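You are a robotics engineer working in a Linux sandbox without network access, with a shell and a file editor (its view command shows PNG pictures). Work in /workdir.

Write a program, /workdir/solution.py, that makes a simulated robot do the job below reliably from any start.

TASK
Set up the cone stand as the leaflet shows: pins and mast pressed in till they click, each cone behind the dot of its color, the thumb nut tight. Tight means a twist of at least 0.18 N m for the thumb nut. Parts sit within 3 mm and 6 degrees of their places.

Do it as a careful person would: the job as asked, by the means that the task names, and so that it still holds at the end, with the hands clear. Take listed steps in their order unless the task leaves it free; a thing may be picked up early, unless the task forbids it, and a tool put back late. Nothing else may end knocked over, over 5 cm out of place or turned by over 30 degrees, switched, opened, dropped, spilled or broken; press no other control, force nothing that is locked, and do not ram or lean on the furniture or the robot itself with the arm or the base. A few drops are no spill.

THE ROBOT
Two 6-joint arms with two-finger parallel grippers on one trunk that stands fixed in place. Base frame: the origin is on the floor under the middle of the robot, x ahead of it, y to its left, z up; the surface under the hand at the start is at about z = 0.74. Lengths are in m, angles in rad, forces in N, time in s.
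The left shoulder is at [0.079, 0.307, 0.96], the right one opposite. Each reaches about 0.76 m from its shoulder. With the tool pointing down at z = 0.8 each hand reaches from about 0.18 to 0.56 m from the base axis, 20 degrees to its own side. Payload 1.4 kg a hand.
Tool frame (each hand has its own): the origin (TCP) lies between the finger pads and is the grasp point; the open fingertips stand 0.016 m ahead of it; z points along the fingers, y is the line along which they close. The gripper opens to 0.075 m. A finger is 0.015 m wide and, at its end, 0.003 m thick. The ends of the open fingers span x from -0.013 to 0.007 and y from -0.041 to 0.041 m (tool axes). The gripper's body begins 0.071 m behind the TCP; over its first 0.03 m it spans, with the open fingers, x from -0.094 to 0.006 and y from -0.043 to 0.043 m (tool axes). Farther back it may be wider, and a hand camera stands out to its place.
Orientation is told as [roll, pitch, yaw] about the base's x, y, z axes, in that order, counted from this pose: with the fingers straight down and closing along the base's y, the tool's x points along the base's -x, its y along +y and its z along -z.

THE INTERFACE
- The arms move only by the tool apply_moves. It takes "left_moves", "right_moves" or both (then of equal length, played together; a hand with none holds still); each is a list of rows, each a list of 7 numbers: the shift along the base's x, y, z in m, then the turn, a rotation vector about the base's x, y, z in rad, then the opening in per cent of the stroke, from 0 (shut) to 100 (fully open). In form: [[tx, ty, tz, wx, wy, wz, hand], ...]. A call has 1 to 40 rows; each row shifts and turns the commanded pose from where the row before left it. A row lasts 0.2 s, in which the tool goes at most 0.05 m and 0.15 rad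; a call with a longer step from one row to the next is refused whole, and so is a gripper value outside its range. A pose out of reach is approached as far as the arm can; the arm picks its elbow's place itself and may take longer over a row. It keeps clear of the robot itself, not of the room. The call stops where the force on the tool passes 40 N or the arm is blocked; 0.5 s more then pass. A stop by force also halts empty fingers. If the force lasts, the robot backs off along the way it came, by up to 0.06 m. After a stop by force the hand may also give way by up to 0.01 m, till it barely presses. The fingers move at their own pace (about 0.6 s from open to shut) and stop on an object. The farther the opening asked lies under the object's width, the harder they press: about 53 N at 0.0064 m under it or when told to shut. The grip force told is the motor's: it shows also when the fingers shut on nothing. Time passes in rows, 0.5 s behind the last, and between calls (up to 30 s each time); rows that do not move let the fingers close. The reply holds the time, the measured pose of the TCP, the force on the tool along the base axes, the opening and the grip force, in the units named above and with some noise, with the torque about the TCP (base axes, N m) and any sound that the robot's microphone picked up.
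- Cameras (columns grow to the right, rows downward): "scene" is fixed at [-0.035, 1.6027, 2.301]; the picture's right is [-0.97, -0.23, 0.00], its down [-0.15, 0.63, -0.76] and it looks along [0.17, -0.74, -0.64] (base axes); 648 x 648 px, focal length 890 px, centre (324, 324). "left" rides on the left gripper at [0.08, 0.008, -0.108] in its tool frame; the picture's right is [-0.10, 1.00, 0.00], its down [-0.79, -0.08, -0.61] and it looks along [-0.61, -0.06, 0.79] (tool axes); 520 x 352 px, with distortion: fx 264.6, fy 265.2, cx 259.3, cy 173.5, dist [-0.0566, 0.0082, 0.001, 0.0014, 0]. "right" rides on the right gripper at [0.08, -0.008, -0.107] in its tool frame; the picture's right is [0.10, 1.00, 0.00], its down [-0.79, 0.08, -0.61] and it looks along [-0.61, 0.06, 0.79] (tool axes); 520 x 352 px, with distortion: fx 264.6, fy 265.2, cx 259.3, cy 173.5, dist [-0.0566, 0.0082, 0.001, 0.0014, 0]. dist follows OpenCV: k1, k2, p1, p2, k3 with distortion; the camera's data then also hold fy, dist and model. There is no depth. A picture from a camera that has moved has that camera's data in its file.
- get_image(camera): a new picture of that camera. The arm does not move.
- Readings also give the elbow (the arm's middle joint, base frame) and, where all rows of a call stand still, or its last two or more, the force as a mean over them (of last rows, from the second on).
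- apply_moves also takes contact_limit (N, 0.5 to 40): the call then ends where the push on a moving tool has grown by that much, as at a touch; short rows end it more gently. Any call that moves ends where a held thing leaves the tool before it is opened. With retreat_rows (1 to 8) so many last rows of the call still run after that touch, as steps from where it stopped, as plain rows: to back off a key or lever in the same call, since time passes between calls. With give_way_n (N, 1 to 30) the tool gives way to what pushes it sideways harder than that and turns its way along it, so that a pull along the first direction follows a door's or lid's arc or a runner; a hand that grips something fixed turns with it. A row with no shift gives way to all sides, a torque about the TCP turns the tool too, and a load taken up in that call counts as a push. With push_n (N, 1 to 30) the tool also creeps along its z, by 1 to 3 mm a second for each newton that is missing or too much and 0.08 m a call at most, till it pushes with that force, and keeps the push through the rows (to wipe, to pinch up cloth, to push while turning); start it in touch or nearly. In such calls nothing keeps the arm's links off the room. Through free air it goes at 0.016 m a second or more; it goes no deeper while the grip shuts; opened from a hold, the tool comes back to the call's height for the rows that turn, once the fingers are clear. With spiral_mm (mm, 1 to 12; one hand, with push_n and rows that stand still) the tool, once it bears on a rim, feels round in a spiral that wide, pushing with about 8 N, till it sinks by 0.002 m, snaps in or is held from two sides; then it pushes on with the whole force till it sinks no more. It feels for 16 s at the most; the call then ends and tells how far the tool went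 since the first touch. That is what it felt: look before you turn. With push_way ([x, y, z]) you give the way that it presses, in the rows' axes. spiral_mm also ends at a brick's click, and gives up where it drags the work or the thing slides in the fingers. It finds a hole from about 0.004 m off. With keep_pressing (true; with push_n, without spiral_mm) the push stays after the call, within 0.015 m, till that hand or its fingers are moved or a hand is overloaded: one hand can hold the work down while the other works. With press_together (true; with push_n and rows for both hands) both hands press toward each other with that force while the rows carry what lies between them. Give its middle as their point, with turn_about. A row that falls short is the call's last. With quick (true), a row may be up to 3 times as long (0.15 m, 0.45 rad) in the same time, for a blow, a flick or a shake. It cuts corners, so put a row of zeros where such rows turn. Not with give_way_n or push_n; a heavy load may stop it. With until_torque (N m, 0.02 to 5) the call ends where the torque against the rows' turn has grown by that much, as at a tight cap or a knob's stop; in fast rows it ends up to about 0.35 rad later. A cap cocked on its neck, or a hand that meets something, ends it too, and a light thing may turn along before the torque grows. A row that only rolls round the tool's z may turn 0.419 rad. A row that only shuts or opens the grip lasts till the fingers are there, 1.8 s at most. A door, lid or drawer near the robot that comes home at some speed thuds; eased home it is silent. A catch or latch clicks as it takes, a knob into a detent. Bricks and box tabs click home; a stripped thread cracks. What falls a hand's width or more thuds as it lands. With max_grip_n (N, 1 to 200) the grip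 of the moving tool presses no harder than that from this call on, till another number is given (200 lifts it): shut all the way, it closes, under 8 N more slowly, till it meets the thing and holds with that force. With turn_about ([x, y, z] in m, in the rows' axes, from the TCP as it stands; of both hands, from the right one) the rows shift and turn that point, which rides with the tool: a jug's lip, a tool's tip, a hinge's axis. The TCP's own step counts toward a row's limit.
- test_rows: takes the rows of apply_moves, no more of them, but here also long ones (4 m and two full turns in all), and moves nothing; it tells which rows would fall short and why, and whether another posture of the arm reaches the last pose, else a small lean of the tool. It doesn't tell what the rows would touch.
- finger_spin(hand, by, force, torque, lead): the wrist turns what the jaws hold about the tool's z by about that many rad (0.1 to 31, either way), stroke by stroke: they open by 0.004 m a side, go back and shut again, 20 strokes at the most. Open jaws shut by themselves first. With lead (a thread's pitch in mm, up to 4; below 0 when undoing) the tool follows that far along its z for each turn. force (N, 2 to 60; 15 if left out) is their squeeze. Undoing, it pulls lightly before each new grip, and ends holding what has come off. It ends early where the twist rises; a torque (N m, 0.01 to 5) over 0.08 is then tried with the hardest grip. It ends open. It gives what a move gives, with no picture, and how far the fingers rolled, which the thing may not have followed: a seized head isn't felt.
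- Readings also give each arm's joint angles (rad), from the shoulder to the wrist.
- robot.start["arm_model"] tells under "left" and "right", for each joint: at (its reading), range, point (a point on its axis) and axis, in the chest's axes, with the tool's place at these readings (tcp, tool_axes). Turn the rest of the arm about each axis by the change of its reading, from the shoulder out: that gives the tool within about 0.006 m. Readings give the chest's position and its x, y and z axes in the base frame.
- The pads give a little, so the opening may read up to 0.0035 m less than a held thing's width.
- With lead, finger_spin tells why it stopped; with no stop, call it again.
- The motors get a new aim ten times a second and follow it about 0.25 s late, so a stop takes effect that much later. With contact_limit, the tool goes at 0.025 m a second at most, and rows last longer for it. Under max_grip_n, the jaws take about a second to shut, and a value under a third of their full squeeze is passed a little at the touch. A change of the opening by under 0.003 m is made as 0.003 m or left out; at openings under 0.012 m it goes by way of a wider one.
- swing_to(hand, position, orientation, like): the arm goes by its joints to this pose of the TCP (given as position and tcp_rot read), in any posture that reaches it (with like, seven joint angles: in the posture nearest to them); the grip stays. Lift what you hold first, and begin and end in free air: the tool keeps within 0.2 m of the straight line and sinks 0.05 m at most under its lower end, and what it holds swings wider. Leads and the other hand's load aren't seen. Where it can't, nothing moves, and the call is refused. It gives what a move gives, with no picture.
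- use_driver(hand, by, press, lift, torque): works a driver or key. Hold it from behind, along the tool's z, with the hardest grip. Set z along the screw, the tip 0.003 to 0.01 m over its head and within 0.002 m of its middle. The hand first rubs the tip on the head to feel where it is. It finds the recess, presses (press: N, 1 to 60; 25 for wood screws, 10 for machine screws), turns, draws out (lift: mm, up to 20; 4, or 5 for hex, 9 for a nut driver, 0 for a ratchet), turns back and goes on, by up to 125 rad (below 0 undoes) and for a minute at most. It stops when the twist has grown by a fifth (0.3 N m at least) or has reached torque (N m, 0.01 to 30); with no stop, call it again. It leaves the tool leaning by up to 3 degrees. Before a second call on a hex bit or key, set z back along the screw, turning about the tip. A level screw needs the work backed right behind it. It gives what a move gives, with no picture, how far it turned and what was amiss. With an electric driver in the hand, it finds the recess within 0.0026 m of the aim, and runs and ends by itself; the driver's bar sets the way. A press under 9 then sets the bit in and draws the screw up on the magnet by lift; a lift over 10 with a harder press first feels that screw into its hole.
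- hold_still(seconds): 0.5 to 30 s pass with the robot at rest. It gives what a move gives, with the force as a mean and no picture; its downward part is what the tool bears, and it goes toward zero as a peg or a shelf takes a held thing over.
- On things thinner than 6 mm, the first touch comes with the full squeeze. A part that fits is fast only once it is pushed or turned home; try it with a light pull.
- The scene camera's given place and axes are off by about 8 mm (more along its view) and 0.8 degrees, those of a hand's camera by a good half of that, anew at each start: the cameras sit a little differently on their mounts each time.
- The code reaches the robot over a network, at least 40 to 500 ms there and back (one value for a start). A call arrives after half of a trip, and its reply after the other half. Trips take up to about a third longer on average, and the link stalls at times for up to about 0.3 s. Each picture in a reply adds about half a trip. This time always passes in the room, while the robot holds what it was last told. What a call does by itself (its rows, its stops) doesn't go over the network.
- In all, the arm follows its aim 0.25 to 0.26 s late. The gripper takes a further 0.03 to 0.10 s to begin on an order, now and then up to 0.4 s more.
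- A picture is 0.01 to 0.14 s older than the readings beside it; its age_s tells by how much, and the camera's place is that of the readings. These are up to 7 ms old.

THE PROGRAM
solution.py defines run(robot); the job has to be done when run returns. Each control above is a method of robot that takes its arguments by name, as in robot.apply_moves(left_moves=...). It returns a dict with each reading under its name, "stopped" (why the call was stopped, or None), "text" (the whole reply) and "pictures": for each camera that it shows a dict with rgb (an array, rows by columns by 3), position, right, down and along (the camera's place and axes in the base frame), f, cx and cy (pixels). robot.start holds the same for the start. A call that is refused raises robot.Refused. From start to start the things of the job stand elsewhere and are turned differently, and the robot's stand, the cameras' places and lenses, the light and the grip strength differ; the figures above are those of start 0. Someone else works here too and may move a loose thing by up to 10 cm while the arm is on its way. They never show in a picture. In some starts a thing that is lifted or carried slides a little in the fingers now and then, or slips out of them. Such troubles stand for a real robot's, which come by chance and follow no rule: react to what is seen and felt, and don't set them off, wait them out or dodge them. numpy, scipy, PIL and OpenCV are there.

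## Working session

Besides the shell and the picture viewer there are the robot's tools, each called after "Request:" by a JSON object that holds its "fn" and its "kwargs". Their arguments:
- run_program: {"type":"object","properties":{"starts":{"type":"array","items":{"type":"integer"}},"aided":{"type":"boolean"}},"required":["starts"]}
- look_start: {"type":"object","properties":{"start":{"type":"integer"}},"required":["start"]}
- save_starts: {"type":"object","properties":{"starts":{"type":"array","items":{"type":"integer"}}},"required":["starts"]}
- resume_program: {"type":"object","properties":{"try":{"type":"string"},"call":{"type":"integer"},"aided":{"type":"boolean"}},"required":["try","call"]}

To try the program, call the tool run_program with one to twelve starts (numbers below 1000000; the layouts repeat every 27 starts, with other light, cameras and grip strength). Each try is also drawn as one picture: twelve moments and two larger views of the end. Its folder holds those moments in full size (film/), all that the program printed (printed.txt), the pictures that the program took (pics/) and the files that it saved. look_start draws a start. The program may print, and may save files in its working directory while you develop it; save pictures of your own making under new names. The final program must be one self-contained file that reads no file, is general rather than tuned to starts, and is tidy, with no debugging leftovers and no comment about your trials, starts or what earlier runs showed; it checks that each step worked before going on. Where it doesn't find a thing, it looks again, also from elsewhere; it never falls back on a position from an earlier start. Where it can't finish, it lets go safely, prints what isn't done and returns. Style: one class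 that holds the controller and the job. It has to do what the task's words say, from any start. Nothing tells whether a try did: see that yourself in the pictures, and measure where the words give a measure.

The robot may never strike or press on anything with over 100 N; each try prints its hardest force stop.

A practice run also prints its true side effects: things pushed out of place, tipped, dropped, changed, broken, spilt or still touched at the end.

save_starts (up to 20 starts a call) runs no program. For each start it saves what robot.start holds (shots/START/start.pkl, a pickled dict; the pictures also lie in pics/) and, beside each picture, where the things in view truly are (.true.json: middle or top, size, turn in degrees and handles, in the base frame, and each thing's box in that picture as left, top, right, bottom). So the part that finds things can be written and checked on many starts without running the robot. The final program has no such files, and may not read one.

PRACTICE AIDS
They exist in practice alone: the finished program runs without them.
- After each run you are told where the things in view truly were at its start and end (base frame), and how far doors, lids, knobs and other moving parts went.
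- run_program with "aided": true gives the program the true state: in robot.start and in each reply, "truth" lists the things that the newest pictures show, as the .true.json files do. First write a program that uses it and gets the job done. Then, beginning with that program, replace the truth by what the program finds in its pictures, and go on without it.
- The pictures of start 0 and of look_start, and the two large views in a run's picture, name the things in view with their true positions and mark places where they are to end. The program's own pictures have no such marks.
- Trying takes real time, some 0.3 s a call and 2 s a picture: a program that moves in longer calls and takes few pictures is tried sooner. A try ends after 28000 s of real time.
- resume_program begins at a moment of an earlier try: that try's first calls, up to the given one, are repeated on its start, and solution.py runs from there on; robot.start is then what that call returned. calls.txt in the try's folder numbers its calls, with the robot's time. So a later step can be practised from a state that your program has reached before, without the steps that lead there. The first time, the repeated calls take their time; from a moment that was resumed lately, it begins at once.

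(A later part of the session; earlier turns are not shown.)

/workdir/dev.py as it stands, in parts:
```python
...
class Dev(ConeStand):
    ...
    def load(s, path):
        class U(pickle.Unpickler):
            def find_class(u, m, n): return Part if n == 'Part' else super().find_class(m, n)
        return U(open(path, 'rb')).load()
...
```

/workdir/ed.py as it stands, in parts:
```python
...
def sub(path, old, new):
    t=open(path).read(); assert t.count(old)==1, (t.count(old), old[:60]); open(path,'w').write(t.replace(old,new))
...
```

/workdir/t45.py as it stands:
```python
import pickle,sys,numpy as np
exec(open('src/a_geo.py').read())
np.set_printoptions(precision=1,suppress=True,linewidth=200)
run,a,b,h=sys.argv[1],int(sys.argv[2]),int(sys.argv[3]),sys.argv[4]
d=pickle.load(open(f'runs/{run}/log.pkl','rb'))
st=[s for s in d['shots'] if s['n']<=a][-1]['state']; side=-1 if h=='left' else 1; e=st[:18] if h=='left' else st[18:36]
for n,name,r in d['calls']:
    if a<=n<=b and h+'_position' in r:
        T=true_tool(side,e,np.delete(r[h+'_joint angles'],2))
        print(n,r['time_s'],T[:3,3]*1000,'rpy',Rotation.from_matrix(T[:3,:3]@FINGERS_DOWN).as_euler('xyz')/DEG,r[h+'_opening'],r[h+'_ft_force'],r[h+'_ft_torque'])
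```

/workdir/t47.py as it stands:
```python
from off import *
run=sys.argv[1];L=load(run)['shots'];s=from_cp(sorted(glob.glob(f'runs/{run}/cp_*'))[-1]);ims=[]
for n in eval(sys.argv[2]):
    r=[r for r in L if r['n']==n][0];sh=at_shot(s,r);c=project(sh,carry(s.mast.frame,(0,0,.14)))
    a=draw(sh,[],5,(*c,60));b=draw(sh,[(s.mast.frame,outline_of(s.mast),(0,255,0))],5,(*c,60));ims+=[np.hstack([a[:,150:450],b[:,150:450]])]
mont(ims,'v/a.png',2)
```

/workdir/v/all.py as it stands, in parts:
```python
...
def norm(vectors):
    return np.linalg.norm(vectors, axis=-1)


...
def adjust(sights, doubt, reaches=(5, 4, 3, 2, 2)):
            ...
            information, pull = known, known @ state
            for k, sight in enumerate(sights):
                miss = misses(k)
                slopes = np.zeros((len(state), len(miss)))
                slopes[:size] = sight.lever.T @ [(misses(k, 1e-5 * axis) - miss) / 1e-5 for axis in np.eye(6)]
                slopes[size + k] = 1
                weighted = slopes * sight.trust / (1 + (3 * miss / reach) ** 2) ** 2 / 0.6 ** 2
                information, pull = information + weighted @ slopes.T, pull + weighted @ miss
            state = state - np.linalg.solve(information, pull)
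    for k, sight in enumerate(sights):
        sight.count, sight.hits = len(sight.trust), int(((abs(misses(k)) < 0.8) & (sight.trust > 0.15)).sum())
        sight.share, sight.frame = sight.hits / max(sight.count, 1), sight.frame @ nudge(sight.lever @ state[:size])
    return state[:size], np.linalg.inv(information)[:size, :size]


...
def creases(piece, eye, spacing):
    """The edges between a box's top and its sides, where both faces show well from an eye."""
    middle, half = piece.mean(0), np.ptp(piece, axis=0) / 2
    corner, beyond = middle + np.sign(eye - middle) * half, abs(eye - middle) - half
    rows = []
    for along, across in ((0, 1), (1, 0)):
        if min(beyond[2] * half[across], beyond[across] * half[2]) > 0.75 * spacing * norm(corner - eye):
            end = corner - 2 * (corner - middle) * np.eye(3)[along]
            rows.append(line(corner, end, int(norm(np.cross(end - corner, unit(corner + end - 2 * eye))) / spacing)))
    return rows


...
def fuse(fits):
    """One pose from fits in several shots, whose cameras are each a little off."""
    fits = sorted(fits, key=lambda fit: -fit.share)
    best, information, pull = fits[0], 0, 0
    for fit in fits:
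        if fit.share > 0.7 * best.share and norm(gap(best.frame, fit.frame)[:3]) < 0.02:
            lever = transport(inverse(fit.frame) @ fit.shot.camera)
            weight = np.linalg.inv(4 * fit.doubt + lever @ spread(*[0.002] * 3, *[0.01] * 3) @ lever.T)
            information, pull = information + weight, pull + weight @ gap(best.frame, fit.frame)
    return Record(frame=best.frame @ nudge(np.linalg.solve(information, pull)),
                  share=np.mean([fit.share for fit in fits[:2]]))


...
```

View /workdir/v/a.png

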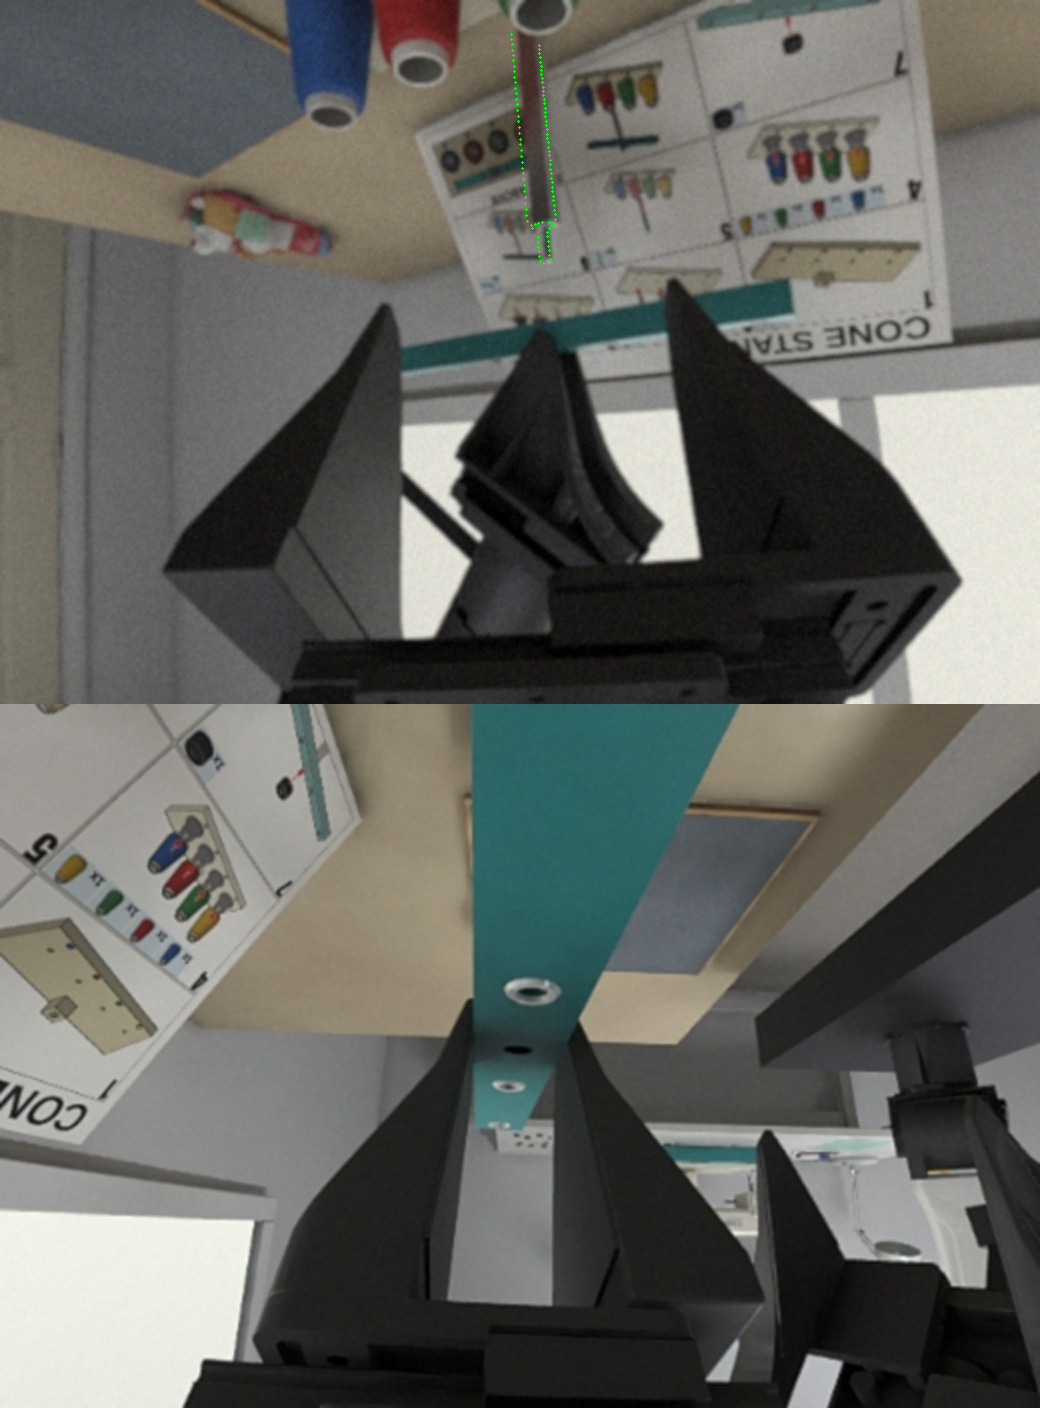

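```bash
cd /workdir; python3 - <<'EOF'
import pickle
print([(s['n'],s['hand']) for s in pickle.load(open('runs/031_start59/log.pkl','rb'))['shots'] if 590<s['n']<630])
EOF
python3 t47.py 031_start59 "(640,592,597,599)"
```

```text
[(592, 'left'), (593, 'right'), (597, 'left'), (599, 'left'), (600, 'right'), (605, 'left'), (607, 'left'), (608, 'right'), (611, 'left'), (613, 'left'), (614, 'right'), (617, 'left'), (619, 'left'), (620, 'right'), (627, 'left'), (628, 'right')]
```

View /workdir/v/a.png

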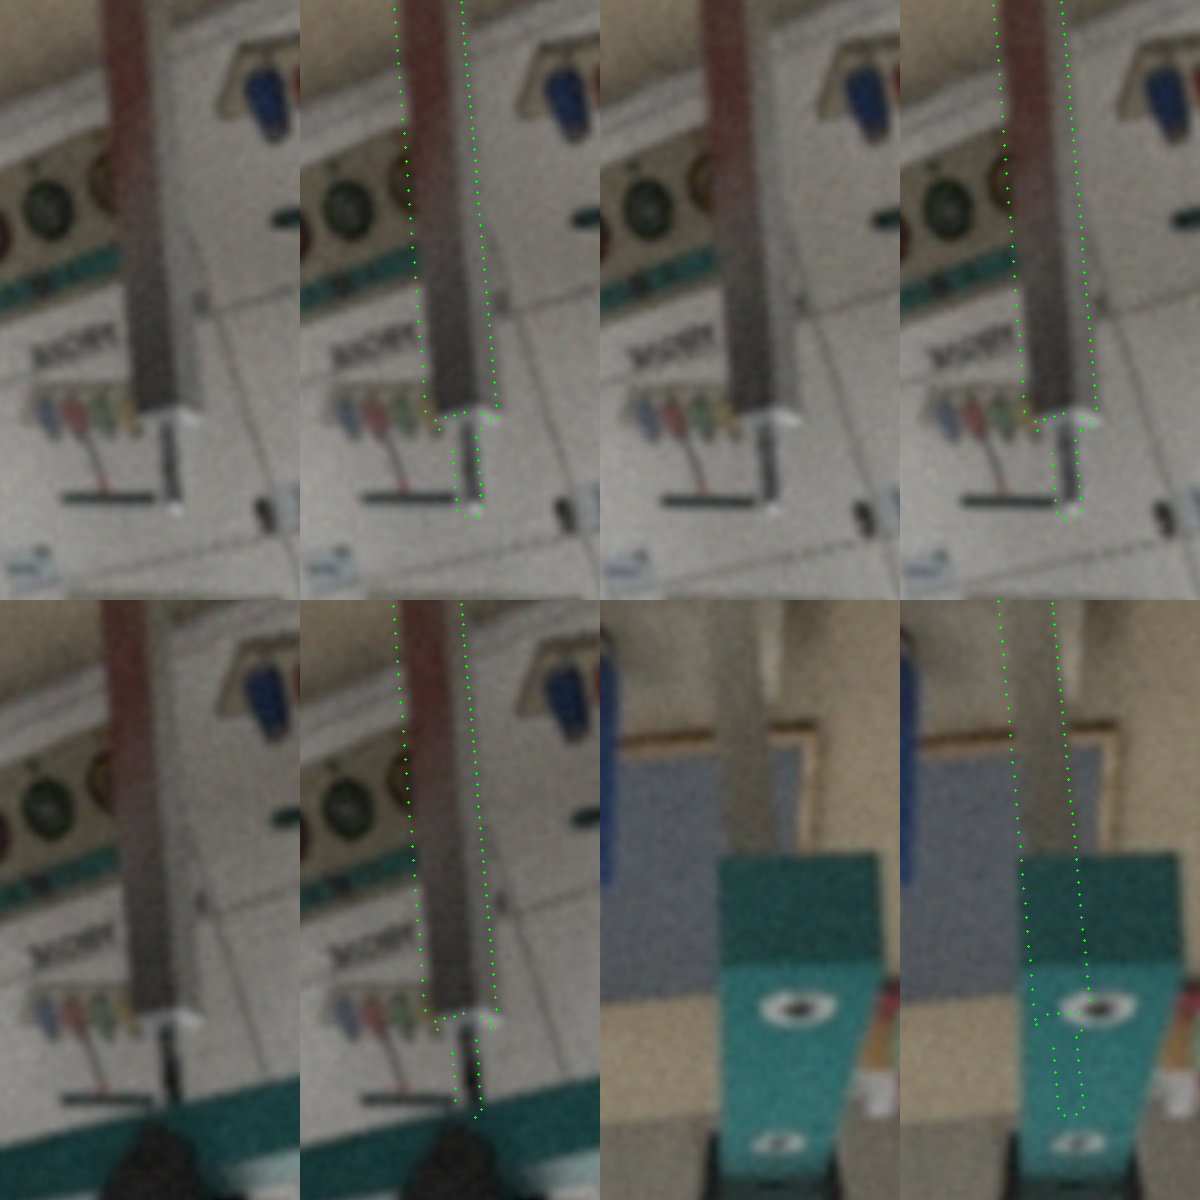

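```bash
cd /workdir; cat t42.py; cat ed.py; (time python3 t42.py '03[01]_*' bar 3) 2>&1 | tail -32 | cut -c1-200
```

```text
from off import *
# chained replay of the measures of one kind: ERR of each against the truth
kind=sys.argv[2];most=int(sys.argv[3]) if len(sys.argv)>3 else 5
for run in sorted(glob.glob('runs/'+sys.argv[1])):
    L=load(run[5:])['shots'];s=from_cp(sorted(glob.glob(run+'/cp_*'))[-1]);group=[];chain=None;out=[];bt=None
    for r in L:
        b=[t for t in r['truth'] or () if 'stand base' in t['name']]
        if b: bt=shift(*b[0]['centre'][:2],TABLE)@spin((b[0]['yaw']+90)*DEG)
        if r['tag']!='measure '+kind: group=[];chain=None;continue
        group.append(r);held=[d for d in r['parts'] if d['hand']][0]
        if held['hand']!=r['hand']: continue
        if len(out)>=most: break
        at_shot(s,r);part=next(p for p in s.parts if p.hand);s.state=r['state']
        for h in s.hands: h.opening=.075
        shots=[toshot(s,g,True) for g in group]
        for sh in shots: sh.hand.cream=sh.rec['cream']
        if chain: part.hold,part.doubt,part.grip=chain
        if len(shots)>1:
            for sh in shots: s.see_base(sh)
            for sh in shots: s.mark_gripper(sh)
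        part.frame=s.tool(part.hand)@part.grip;fit=s.fit_held(part,shots,outline_of(part,-1));part.grip=inverse(s.tool(part.hand))@fit.frame;chain=part.hold,part.doubt,part.grip;group=[]
        c=[t for t in r['truth'] if KINDS.get(t['name'])==kind]
        if len(shots)>1 and c:
            mid=carry(bt@inverse(s.base.frame)@fit.frame,UP*SHAPES[kind][-1][-1]*MM/2);t=min(c,key=lambda t:norm(mid-t['centre']))
            out.append(' '.join(f'{v:.1f}' for v in (mid-t['centre'])*1000)+' '+'/'.join(f'{x*10:.0f}' for x in fit.shares))
    if out: print(run[14:],' | '.join(out),flush=True)
import re
def sub(path, old, new):
    t=open(path).read(); assert t.count(old)==1, (t.count(old), old[:60]); open(path,'w').write(t.replace(old,new))
def method(path, name, new):
    """replace a def (method or function) up to the next def/comment at the same indentation"""
    t=open(path).read(); m=re.search(r'^( *)(@staticmethod\n *)?def '+name+r'\(', t, re.M); ind=m.group(1)
    e=re.compile(r'\n\n+(?= {0,%d}\S)'%len(ind)).search(t, m.end()); end=e.start() if e else len(t.rstrip('\n'))
    if not new: end=e.end()
    open(path,'w').write(t[:m.start()]+new.strip('\n')+t[end:])
A,B,C,D,E_,F,G=['src/'+n+'.py' for n in 'a_geo b_vis c_parts d_ctl e_see f_plan g_job'.split()]
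27 -1.9 0.2 -1.4 9/9 | 0.2 0.6 -0.4 8/9/9 | 0.3 -0.0 0.2 9/8/9
28 0.4 1.5 0.4 10/9 | 0.4 -0.3 -0.4 8/8/9 | 0.3 -0.1 -0.8 8/8
30 2.2 0.6 -0.6 9/9 | 0.3 0.7 0.2 9/9/9 | -0.4 -0.2 0.2 8/8
33 1.9 1.4 -1.3 10/8 | 1.0 0.9 -0.9 9/8/9 | 0.7 0.2 -0.3 7/9/8
35 1.9 1.1 -1.3 9/9 | 0.4 -0.1 0.1 8/9/9 | 0.2 -0.4 -0.2 9/8/9
40 -0.5 1.8 -1.7 10/9 | 0.0 2.0 0.0 8/9/9 | -0.1 1.1 0.2 9/8/9
42 -1.7 1.1 -1.7 9/9 | 0.9 0.0 -0.6 9/9/8 | 0.8 0.3 -0.2 9/8/8
46 1.5 0.9 -0.2 9/8 | -0.0 0.0 -0.7 9/7/9 | -0.3 -0.4 -0.0 7/9/9
48 1.6 -2.0 -3.4 10/9 | -0.0 -1.2 -0.2 8/9/9 | 0.5 0.7 -1.1 9/3/9
53 0.3 0.1 -0.7 8/9
29 2.0 -0.3 -0.6 10/9 | 0.1 -0.1 -1.1 8/7/9 | 0.1 0.2 -1.2 7/8/9
34 -1.2 1.1 -1.1 10/9 | 0.4 0.3 0.1 8/8/8 | 0.4 0.9 -0.2 8/8/9
36 1.5 0.1 -1.4 10/8 | 1.9 -0.2 0.1 8/7/9 | 1.7 -0.1 0.1 8/8/9
37 0.6 0.0 -1.5 9/7 | 1.9 -1.7 -2.8 4/9/8 | 1.2 -0.3 -0.6 9/9/7
38 1.2 1.0 -0.6 7/9 | 0.7 -1.2 -1.5 3/9/9 | 0.9 -0.9 -1.5 9/4/9
39 1.2 1.5 -0.7 10/8 | 1.9 -2.0 -1.3 8/9/9 | 0.6 -0.6 -1.1 9/8
41 -1.6 0.2 -1.2 10/8 | 1.7 -0.4 -1.3 9/9/8 | 1.1 -0.3 -0.8 9/9/8
43 0.8 -1.0 -1.1 10/9 | -0.1 -0.0 -0.3 9/9/9 | 0.2 0.0 -0.1 9/9
44 -0.0 0.8 -1.6 10/9 | 0.5 -0.0 -0.4 8/5/9 | 0.3 1.0 -1.3 8/8
58 0.9 -0.7 -1.6 9/8 | 1.7 -2.3 -1.9 4/9/9 | 1.3 -1.3 -2.1 9/7
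59 2.2 1.0 -1.3 10/8
80 1.9 -1.2 -2.9 10/9 | 0.0 0.2 -0.9 9/9/9 | 0.0 -0.3 -0.8 9/9/9

real	2m42.780s
user	1m41.673s
sys	0m5.962s
```

```bash
cd /workdir; cp -r src old/src_031; cat > e16.py <<'EOF'
from ed import *
sub(C,'''    """The edges between a box's top and its sides, where both faces show well from an eye."""''','''    """The edges between two faces of a box that both show well from an eye."""''')
sub(C,'''    for along, across in ((0, 1), (1, 0)):
        if min(beyond[2] * half[across], beyond[across] * half[2]) > 0.75 * spacing * norm(corner - eye):''','''    for along, one, two in ((0, 1, 2), (1, 0, 2), (2, 0, 1)):
        if min(beyond[one] * half[two], beyond[two] * half[one]) > 0.75 * spacing * norm(corner - eye):''')
sub(C,"if fit.share > 0.7 * best.share and","if fit.share >= 0.7 * best.share and")
sub(B,'''            state = state - np.linalg.solve(information, pull)
''','''            state = state - np.linalg.solve(information, pull)
            state[size:] = np.clip(state[size:], -1, 1)
''')
EOF
python3 e16.py; (python3 t42.py '030_*' bar 3 > v/o1.txt & python3 t42.py '031_*' bar 3 > v/o2.txt; wait; cat v/o1.txt v/o2.txt) 2>&1 | cut -c1-200
```

```text
27 -1.9 0.1 -1.5 9/9 | 0.2 0.7 -0.3 9/9/9 | 0.2 0.1 0.2 9/8/9
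28 -0.7 0.9 -1.7 10/9 | 0.4 0.4 -0.4 9/8/9 | 0.2 -0.2 -0.8 8/8
30 2.2 0.6 -0.6 10/9 | 0.1 0.8 0.3 9/8/9 | -0.4 -0.4 0.1 8/8
33 1.9 1.4 -1.3 10/8 | 1.0 0.9 -0.9 9/8/9 | 0.8 0.2 -0.3 8/9/8
35 1.8 1.0 -1.4 9/9 | 0.5 -0.1 0.0 8/9/9 | 0.3 -0.4 -0.3 9/9/9
40 -0.3 2.2 -1.9 7/9 | -0.0 2.1 0.0 9/9/9 | -0.2 1.2 0.3 9/8/9
42 -1.8 1.1 -1.7 9/9 | 0.9 0.1 -0.6 9/9/8 | 0.8 0.4 -0.2 8/8/9
46 1.4 0.9 -0.3 9/8 | -0.0 0.1 -0.6 9/7/9 | -0.4 -0.3 -0.0 7/9/9
48 1.7 -0.4 -2.0 10/9 | 0.1 0.0 -0.3 8/9/9 | 0.5 0.2 -1.2 9/4/9
53 0.3 0.1 -0.7 8/9
29 1.9 -0.3 -0.5 9/9 | 0.1 -0.1 -1.1 8/8/9 | 0.2 0.2 -1.2 6/8/9
34 -1.2 1.1 -1.1 10/9 | 0.4 0.3 0.1 8/8/8 | 0.4 0.9 -0.1 9/8/9
36 1.5 0.0 -1.2 10/9 | 1.8 -0.2 0.1 8/7/8 | 1.6 -0.2 0.1 8/8/9
37 0.5 -0.0 -1.5 9/7 | 1.5 -0.6 -2.4 3/9/7 | 1.2 -0.3 -0.6 9/9/7
38 1.4 1.0 -0.9 6/9 | 0.1 0.4 -1.3 3/8/9 | 0.5 0.1 -1.4 8/3/9
39 1.2 1.5 -0.7 10/8 | 1.7 -1.9 -1.2 8/8/9 | 0.6 -0.7 -1.1 9/8
41 -1.6 0.2 -1.2 10/9 | 1.8 -0.4 -1.3 9/9/8 | 1.0 -0.4 -0.9 9/9/8
43 0.7 -1.1 -1.8 10/9 | -0.2 -0.1 -0.3 9/9/9 | 0.2 -0.1 -0.1 9/9
44 -0.0 0.8 -1.6 10/9 | 0.5 0.7 -0.5 8/6/9 | 0.4 1.1 -1.3 8/8
58 0.9 -0.7 -1.6 9/8 | 1.4 -2.0 -2.0 3/9/9 | 1.3 -1.3 -2.0 9/7
59 2.2 -0.6 -0.9 10/8
80 1.9 -1.2 -2.9 10/9 | 0.0 0.1 -0.8 9/9/9 | 0.0 -0.3 -0.8 9/9/9
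```

```bash
cd /workdir; sed -n '538,566p' runs/031_start80/log.txt | cut -c1-150; python3 vw.py "031_start80:[576,579,588,597]" 1.3 0 0 2
```

```text
[567 t987] checkpoint 15_bar call 567 cpu 207
[567 t987] GRASP bar  right az 90 lean 20 follow 1 roll 24 past -45 ease 0.10 [ 214.4 -274.4  744.1] yaw 6.5 tilt 12.5
[572 t1002]   fit sight bar 0.89 d [ 0.4 -0.5  3.6] z 747.7 tilt 13.6
[574 t1003]   fit sight bar 0.94 d [1.1 1.  0. ] z 747.7 tilt 14.2
[576 t1005]   fit sight bar 0.90 d [-0.4  0.5 -0.5] z 747.2 tilt 14.4
[577 t1007]   shut 25.5
[579 t1008]    wide [0.29] [0.34] [ 0.9 -2.2  1.7 -0.8 -2.1 -0.1]
[579 t1008] measure bar [0.29] marks 57/57 grip [ 1.  -2.3  1.6 -1.3  0.6  0.4]
[579 t1008] TROUBLE RuntimeError('the bar does not show in the fingers') ['fit_next:2304', 'take:1929', 'measure:2465', 'measure:1621']
[579 t1008] recover
[585 t1022] DELIVER bar None [268.  -4. 740.] yaw 0.0 tilt 0.0
[587 t1033]   lookouts [] inf
[588 t1033]    wide [0.34] [0.3] [  2.5 -12.9 -29.2 -22.9   0.5  -1.7]
[588 t1033] measure bar [0.34] marks 83/83 grip [ 0.1 -1.6 -0.  -1.1 -0.2  0.8]
[588 t1033] TROUBLE RuntimeError('the bar does not show in the fingers') ['fit_next:2311', 'deliver:2460', 'deliver:1980', 'insert:2030', 'measure:246
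[588 t1033] recover
[594 t1048] DELIVER bar None [268.  -4. 740.] yaw 0.0 tilt 0.0
[596 t1059]   lookouts [] inf
[597 t1059]    wide [0.3] [0.35] [  1.3 -15.9 -32.6 -22.7   2.   -1.5]
[597 t1059] measure bar [0.3] marks 82/82 grip [ 0.6 -2.  -0.2 -1.4 -1.6  0.8]
[597 t1059] TROUBLE RuntimeError('the bar does not show in the fingers') ['fit_next:2311', 'deliver:2460', 'deliver:1980', 'insert:2030', 'measure:246
[597 t1059] recover
[603 t1075] DELIVER bar None [268.  -4. 740.] yaw 0.0 tilt 0.0
[605 t1086]   lookouts [] inf
[606 t1086]    wide [0.23] [0.88] [ 1.8 -2.3 -2.4  1.2  1.4 -1.9]
[606 t1086] measure bar [0.88] marks 85/85 grip [ 1.1  0.  -6.9  0.6  1.3 -1.5]
[606 t1086]     at [-1.1  1.9 25.8] ERR [-0.3  0.1 -0.2] tilt 1.7/2
[607 t1089]     stroke [ 0.3 -0.6  0.6  0.2  0.1 -0.4] sag [-2.9  4.3 -8.5  0.2 -1.4 -1.1] lag [ 3.   8.8  8.2 10.2  8.4  8.5]
[608 t1089] measure bar [0.88] marks 81/81 grip [-0.5 -0.9  0.1 -0.4  0.8  0.3]
```

View /workdir/v/a.png

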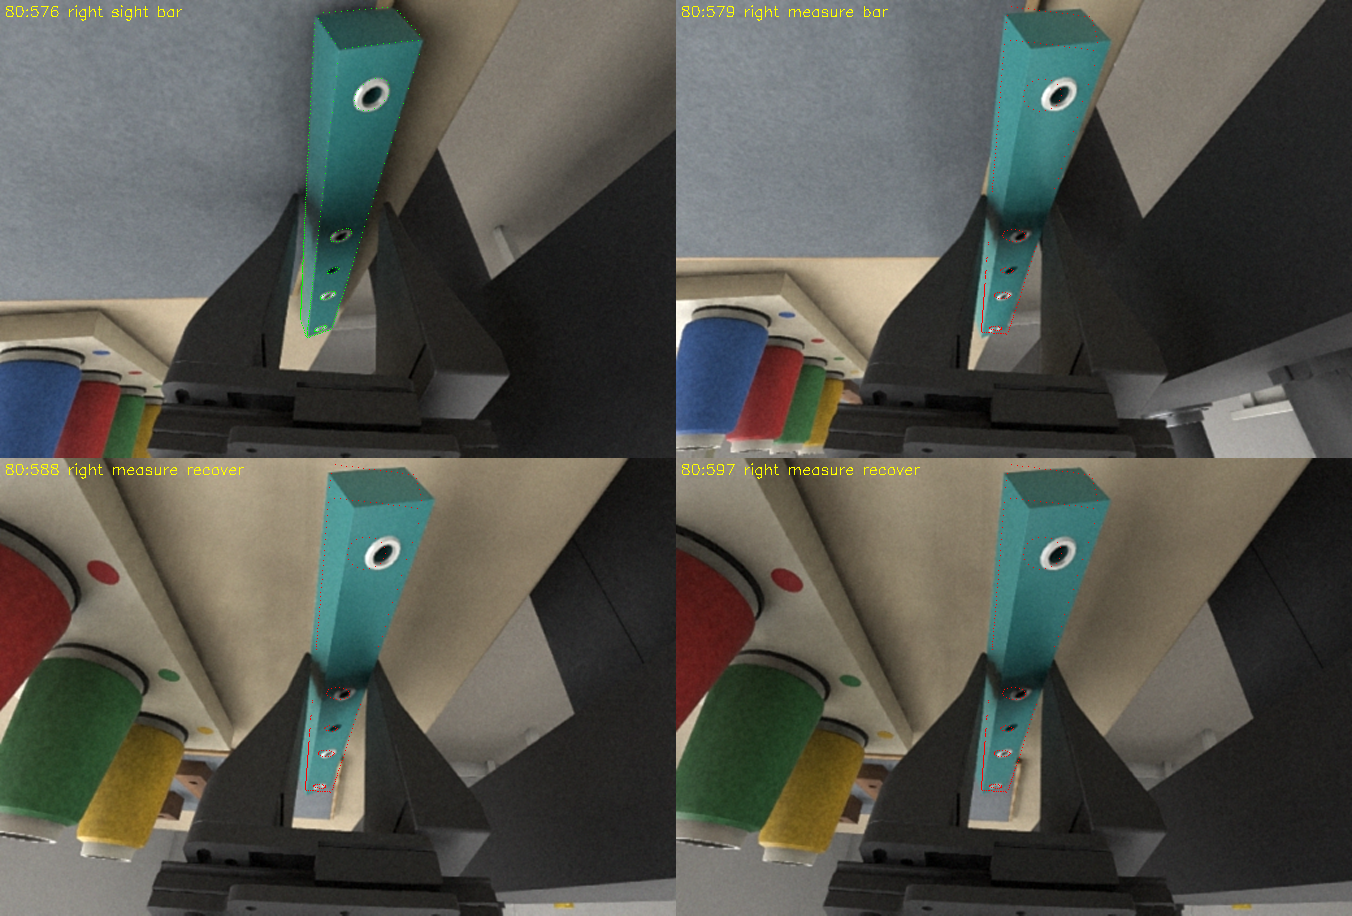

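```bash
cd /workdir; sed -n '283,312p' runs/031_start38/log.txt | cut -c1-170; python3 t45.py 031_start38 305 310 right;  python3 t45.py 031_start38 334 339 right; sed -n '517,530p' runs/031_start36/log.txt | cut -c1-150;  sed -n '520,535p' runs/031_start39/log.txt | cut -c1-150; sed -n '24,36p;390,400p;432,445p' runs/031_start44/log.txt | cut -c1-150
```

```text
[301 t536]   placed True ERR [-1.1 -0.7  0. ] tilt 0.0/0
[301 t536] checkpoint 08_holder call 301 cpu 126
[301 t536] GRASP holder  right az 255 lean 54 follow 1 roll -24 past -9 ease 0.02 [204.5 267.8 743.9] yaw -90.1 tilt 7.6
[306 t554]   fit sight holder 0.79 d [ 8.8 -0.   2.8] z 746.7 tilt 10.1
[308 t555]   fit sight holder 0.88 d [-0.4 -0.5  0.2] z 746.9 tilt 9.4
[309 t557]    >> right hand out of reach, approached as far as the arm can: row 3 (row 3: the arm would meet the robot's body; short by 0.011 m and 0.017 rad)
[309 t557] TROUBLE RuntimeError('the right arm was stopped (out of reach)') ['fit_next:2304', 'take:1921', 'hold:1913', 'grasp:2453', 'grasp:1895', 'slide:1101', 'follow:
[309 t557] recover
[319 t577] GRASP holder  left az 120 lean 3 follow 0 roll 0 past 0 ease 0.10 [212.8 267.2 746.9] yaw -93.8 tilt 9.4
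[322 t585]   fit sight holder 0.59 d [-6.6  0.7 -0.6] z 746.3 tilt 7.3
[322 t585] TROUBLE RuntimeError('there is no room to take the holder that way') ['fit_next:2304', 'take:1921', 'hold:1913', 'grasp:2453', 'grasp:1892', 'sight:1968']
[322 t585] recover
[331 t598] GRASP holder  right az 255 lean 54 follow 1 roll -17 past -9 ease 0.01 [206.3 267.9 746.3] yaw -93.5 tilt 7.3
[335 t614]   fit sight holder 0.76 d [5.2 1.9 0.9] z 747.2 tilt 9.8
[337 t616]   fit sight holder 0.85 d [ 0.9 -2.1  0.9] z 748.1 tilt 9.1
[338 t617]    >> right hand out of reach, approached as far as the arm can: row 3 (row 3: the arm would meet the robot's body; short by 0.012 m and 0.0 rad)
[338 t617] TROUBLE RuntimeError('the right arm was stopped (out of reach)') ['fit_next:2304', 'take:1921', 'hold:1913', 'grasp:2453', 'grasp:1895', 'slide:1101', 'follow:
[338 t617] recover
[348 t637] GRASP holder  right az 240 lean 54 follow 0.5 roll 0 past -9 ease 0.09 [212.4 267.8 748.1] yaw -95.9 tilt 9.1
[352 t654]   fit sight holder 0.83 d [ 0.6  0.7 -0.3] z 747.8 tilt 9.4
[354 t656]   fit sight holder 0.88 d [-1.1 -0.4 -0.6] z 747.2 tilt 9.4
[356 t658]   fit sight holder 0.97 d [-0.9 -0.2 -0.6] z 746.6 tilt 9.6
[359 t662]   shut 36.4
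[361 t663] measure holder [0.99] marks 0/0 grip [-1.1 -0.4 -0.1  1.3  2.3  1.1]
[361 t663] DELIVER holder None [292. 188. 748.] yaw 0.0 tilt 0.0
[362 t668]   lookouts [] inf
[363 t668] measure holder [0.95] marks 0/0 grip [ 0.9  1.3  0.1 -0.2 -0.   0.9]
[363 t668]     at [-1.5 -2.4 40.9] ERR [-0.1 -5.4 -0.1] tilt 0.7/1
[365 t672]     stroke [-0.3 -1.2  1.9 -0.1 -0.3  0.3] sag [ 0.8 -2.4 -0.2 -9.2  3.   0.2] lag [ 3.  12.6  6.9  6.2  9.9  7. ]
[366 t672]    wide [0.74] [0.45] [ -1.3  -2.2  -0.2 -15.6   9.2  -1.5]
305 553.6 [267.4 227.  834.1] rpy [ -35.7  -39.7 -166.4] 0.054 [1.5, 3.3, -0.2] [-0.11, 0.0, -0.04]
307 555.2 [240.9 245.9 791.1] rpy [ -33.9  -38.4 -168.8] 0.054 [-0.5, -1.8, 0.3] [0.0, 0.07, 0.04]
309 556.6 [227.2 252.4 771.1] rpy [ -33.9  -39.  -171. ] 0.054 [4.8, 6.7, -1.8] [-0.04, 0.06, 0.04]
310 557.6 [227.2 252.4 771.1] rpy [ -33.9  -39.  -171. ] 0.054 [6.4, 7.4, -1.0] [-0.04, 0.07, 0.03]
334 614.0 [271.  228.6 837. ] rpy [ -29.2  -42.8 -175.4] 0.054 [-0.7, -0.1, -0.1] [-0.09, -0.05, -0.04]
336 615.8 [238.1 244.5 793.9] rpy [ -26.7  -41.5 -178.6] 0.054 [8.6, 9.7, -1.4] [-0.04, 0.07, 0.08]
338 617.2 [223.4 257.  784.1] rpy [ -27.7  -41.3 -178.3] 0.054 [1.8, 0.5, -0.2] [-0.03, 0.06, 0.03]
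339 618.2 [223.4 257.  784.1] rpy [ -27.7  -41.3 -178.3] 0.054 [1.0, -0.2, 0.4] [0.03, 0.06, 0.05]
[559 t1009]   shut 21.7
[561 t1010] measure bar [0.95] marks 0/0 grip [-0.3  2.1  0.6  1.5  2.5  0.3]
[561 t1010] DELIVER bar None [268.  -4. 740.] yaw 0.0 tilt 0.0
[562 t1014]    >> stopped in row 5 (right hand): the held thing left the tool; the commanded pose is now the measured one
[562 t1014] TROUBLE RuntimeError('the bar has left the fingers') ['fit_next:2311', 'deliver:2460', 'deliver:1979', 'travel:1203', 'follow:1091', 'chec
[562 t1014] recover
[577 t1041]   fit find_lost bar None
[577 t1041]   fit find_lost bar 0.98 d [ 7.9 -7.2  2.7] z 746.7 tilt 11.2
[577 t1041] GRASP bar  right az 270 lean 30 follow 1 roll 0 past 0 ease 0.75 [ 347.9 -411.2  746.7] yaw 9.9 tilt 11.2
[580 t1046]   fit sight bar 0.90 d [-4.1 -0.7  1.3] z 748.0 tilt 0.9
[582 t1048]   fit sight bar 0.97 d [-0.9 -0.2 -0.6] z 747.4 tilt 2.4
[584 t1050]   fit sight bar 0.92 d [ 1.3 -1.8  0.5] z 747.9 tilt 2.4
[586 t1054]   shut 21.7
[588 t1056] measure bar [0.83] marks 0/0 grip [-0.6  1.9  0.2  0.2  3.4  0.1]
[561 t1126]   fit sight bar 0.92 d [0.8 1.1 0.3] z 737.8 tilt 1.9
[562 t1129]   shut 21.7
[564 t1131]    wide [0.43] [0.61] [ -0.5   1.  -15.6   3.8  -0.4   0.4]
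[564 t1131] measure bar [0.61] marks 0/0 grip [  0.8  -0.5 -17.9   5.8   0.2   0.6]
[565 t1134]    >> stopped in row 1 (right hand): the held thing left the tool; the commanded pose is now the measured one
[565 t1134] TROUBLE RuntimeError('the bar has left the fingers') ['fit_next:2304', 'take:1934', 'slide:1101', 'follow:1091', 'check_hold:2322']
[565 t1134] recover
[580 t1163]   fit find_lost bar None
[580 t1163]   fit find_lost bar 0.98 d [ 3.5 -0.8 -5.5] z 738.5 tilt 4.3
[580 t1163] GRASP bar  right az 270 lean 35 follow 1 roll 0 past 0 ease 0.54 [ 303.5 -376.8  738.5] yaw 0.7 tilt 4.3
[583 t1168]   fit sight bar 0.96 d [ 2.4  0.7 -1. ] z 737.5 tilt 0.9
[585 t1171]   fit sight bar 0.96 d [-0.8 -1.1  0.2] z 737.6 tilt 2.8
[587 t1173]   fit sight bar 0.93 d [ 1.4 -0.1  0.2] z 737.8 tilt 1.9
[588 t1176]   shut 21.7
[590 t1178] measure bar [0.83] marks 0/0 grip [-0.4  1.7  0.4 -0.   1.3 -0.1]
[590 t1178] DELIVER bar mast [448.4  25.4 923. ] yaw 4.3 tilt 0.0
[71 t140]   fit sight bar 0.98 d [ 0.7 -1.   1.2] z 746.7 tilt 2.9
[73 t142]   fit sight bar 0.86 d [ 0.  -0.7  0.5] z 747.1 tilt 2.9
[75 t145]   shut 21.8
[77 t147] measure bar [0.88] marks 194/206 grip [-1.6 -0.8 -0.8 -0.3  1.5  0.5]
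[77 t147] DELIVER bar None [ 352. -400.  748.] yaw 0.0 tilt 0.0
[78 t150]    >> stopped in row 3 (right hand): the held thing left the tool; the commanded pose is now the measured one
[78 t150] TROUBLE RuntimeError('the bar has left the fingers') ['fit_next:2295', 'bring_base_near:2226', 'deliver:2460', 'deliver:1979', 'travel:1203'
[78 t150] recover
[93 t177]   fit find_lost bar None
[93 t177]   fit find_lost bar 0.97 d [-0.6  7.4  1.8] z 745.8 tilt 2.7
[93 t177] GRASP bar  right az 90 lean 15 follow 1 roll 0 past 0 ease 0.93 [ 359.4 -224.6  745.8] yaw -4.2 tilt 2.7
[96 t182]   fit sight bar 0.98 d [0.4 0.2 0. ] z 745.8 tilt 2.8
[98 t184]   fit sight bar 0.98 d [-0.4  1.2  1.3] z 747.1 tilt 3.1
[452 t802]   lookouts [array([-181.1,  226.5,  135. ])] 1.09
[452 t802]   lookouts [array([-270.1,  105.6,  135. ])] 1.08
[452 t802]   lookouts [array([ 57.1, 284.3, 135. ])] 1.09
[453 t808]    >> stopped in row 4 (right hand): the held thing left the tool; the commanded pose is now the measured one
[453 t808] TROUBLE RuntimeError('the cone has left the fingers') ['fit_next:2311', 'deliver:2460', 'deliver:1979', 'travel:1203', 'follow:1091', 'chec
[453 t808] recover
[468 t830]   fit find_lost cone None
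[468 t830]   fit find_lost cone 0.85 d [ 8.1 -4.8  2. ] z 746.0 tilt 0.6
[468 t830] GRASP cone yellow right az 75 lean 15 follow 1 roll 0 past 0 ease 0.98 [ 548.1 -432.8  746. ] yaw -90.5 tilt 0.6
[471 t838]   fit sight cone 0.86 d [-2.  -0.6  1.9] z 748.0 tilt 0.9
[473 t840]   fit check_surroundings cone 0.93 d [-0.  -3.5 -0.2] z 746.3 tilt 1.0
[508 t895] DELIVER cone base [375.8 -52.5 764.5] yaw -3.4 tilt 0.0
[508 t895]   lookouts [array([-275.6,   90.3,  135. ])] 1.06
[508 t895]   lookouts [array([ 90.3, 275.6, 135. ])] 1.01
[508 t895]   lookouts [array([ 90.3, 275.6, 135. ])] 1.0
[509 t902]    >> stopped in row 12 (right hand): the held thing left the tool; the commanded pose is now the measured one
[509 t902] TROUBLE RuntimeError('the right arm was stopped (stopped in row 12 (right hand): the held thing left the tool; the commanded pose is now th
[509 t902] recover
[512 t905] TROUBLE RuntimeError('the cone has left the fingers') ['recover:2328', 'check_hold:2322']
[512 t905] recover
[527 t930]   fit find_lost cone 0.38 d [-3.  -3.3 -2.5] z 762.0 tilt 1.0
[527 t930]   fit find_lost cone 0.83 d [ 3.8 -0.9  7.1] z 751.1 tilt 0.6
[527 t930] GRASP cone green right az 105 lean 15 follow 1 roll 0 past 0 ease 0.96 [ 427.8 -188.9  751.1] yaw -89.2 tilt 0.6
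[530 t937]   fit sight cone 0.87 d [-5.1 -2.2  5.3] z 756.4 tilt 1.3
[532 t938]   fit sight cone 0.88 d [-1.2 -0.8  2.2] z 758.6 tilt 1.2
```

```bash
cd /workdir; grep -h -B1 -A0 "has left the fingers" runs/0[23]*/log.txt | grep -o "the [a-z]* has left" | sort | uniq -c; grep -c "left the tool" runs/0[23]*/log.txt | grep -v ":0"; ls runs | cut -c1-3 | uniq -c | tail -12; cat sm.py
```

```text
      3 the bar has left
      2 the cone has left
      1 the mast has left
     13 the nut has left
runs/027_start14/log.txt:1
runs/028_start0/log.txt:3
runs/028_start1/log.txt:3
runs/031_start36/log.txt:1
runs/031_start38/log.txt:1
runs/031_start39/log.txt:5
runs/031_start44/log.txt:4
      1 020
      3 021
      1 022
      4 023
     10 024
      1 025
      1 026
     10 027
     12 028
      1 029
     12 030
     12 031
import sys,re,glob
# one line per delivery: strokes, measures, presses; troubles in full
for run in sorted(sum([glob.glob(f'runs/{a}') for a in sys.argv[1:]],[]),key=lambda r:(r[5:8],int(r.split('start')[1]))):
    print('==',run[5:]);cur=None;out=[]
    def flush():
        global cur
        if cur: out.append(f"{cur['k']}@{cur['n']}:m{cur['m']}p{cur['p']}"+(f"w{cur['w']}" if cur['w'] else '')+cur['e'])
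        cur=None
    lastpress=False
    for l in open(run+'/log.txt'):
        m=re.match(r'\[(\d+) t(\d+)\] *(.*)',l)
        if not m: continue
        n,t,x=m.groups()
        if x.startswith('GRASP'): flush();w=x.split();cur=dict(k=w[1][:4]+('L' if 'left' in w else 'R')+w[w.index('lean')+1],n=n,m=0,p=0,w=0,e='')
        elif x.startswith('DELIVER') and not cur: cur=dict(k='+'+x.split()[1][:4],n=n,m=0,p=0,w=0,e='')
        if x.startswith('DELIVER') and 'None' in x: cur['e']+='>ground'
        if cur and x.startswith('measure'): cur['m']+=1;cur['p']+=lastpress
        if cur and x.startswith('swing'): cur['w']+=1
        if not x.startswith(('wide','fit','>>')): lastpress=x.startswith('press')
        if x.startswith(('TROUBLE','CRASH')) and 'Stop()' not in x: flush();out.append(f"\n   !{n} t{t} "+re.sub(r"RuntimeError|'|; the commanded pose is now the measured one|:\d+",'',x[8:])[:170]+'\n  ')
        if x.startswith('>>') and 'heard' in x and 'snap' not in x: out.append(f'<{n} {x[3:40]}>')
    flush();print('  ',' '.join(out),'end t',t)
```

```bash
cd /workdir; grep -B6 -A14 "mast has left" runs/0[23]*/log.txt | cut -c1-190; grep -B3 -A3 "left the tool" runs/027_start14/log.txt | cut -c1-170
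```

```text
runs/027_start14/log.txt-[135 t209]   fit sight mast 0.90 d [ 8.  -0.2  1.2] z 748.8 tilt 0.2
runs/027_start14/log.txt-[137 t211]   fit sight mast 0.88 d [-0.3  1.6 -2. ] z 746.8 tilt 0.8
runs/027_start14/log.txt-[139 t214]   shut 12.1
runs/027_start14/log.txt-[141 t216] measure mast [1.0] marks 0/0 grip [ 1.3  1.5 -0.   0.8 -1.3  0.3]
runs/027_start14/log.txt-[141 t216] DELIVER mast base [487.4 -88.7 761. ] yaw 2.7 tilt 0.0
runs/027_start14/log.txt-[142 t220]    >> heard: thud, thud, thud, thud | stopped in row 14 (left hand): the held thing left the tool; the commanded pose is now the measured one
runs/027_start14/log.txt:[142 t220] TROUBLE RuntimeError('the mast has left the fingers') ['fit_next:2094', 'deliver:2242', 'deliver:1805', 'travel:1174', 'follow:1068', 'check_hold:2105']
runs/027_start14/log.txt-[142 t220] recover
runs/027_start14/log.txt-[155 t248] TROUBLE KeyError('mast') ['fit_next:2076', 'find_lost:1393', 'identify:1401']
runs/027_start14/log.txt-[155 t248] recover
runs/027_start14/log.txt-[168 t276] TROUBLE KeyError('mast') ['fit_next:2076', 'find_lost:1393', 'identify:1401']
[139 t214]   shut 12.1
[141 t216] measure mast [1.0] marks 0/0 grip [ 1.3  1.5 -0.   0.8 -1.3  0.3]
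[141 t216] DELIVER mast base [487.4 -88.7 761. ] yaw 2.7 tilt 0.0
[142 t220]    >> heard: thud, thud, thud, thud | stopped in row 14 (left hand): the held thing left the tool; the commanded pose is now the measured one
[142 t220] TROUBLE RuntimeError('the mast has left the fingers') ['fit_next:2094', 'deliver:2242', 'deliver:1805', 'travel:1174', 'follow:1068', 'check_hold:2105']
[142 t220] recover
[155 t248] TROUBLE KeyError('mast') ['fit_next:2076', 'find_lost:1393', 'identify:1401']
```

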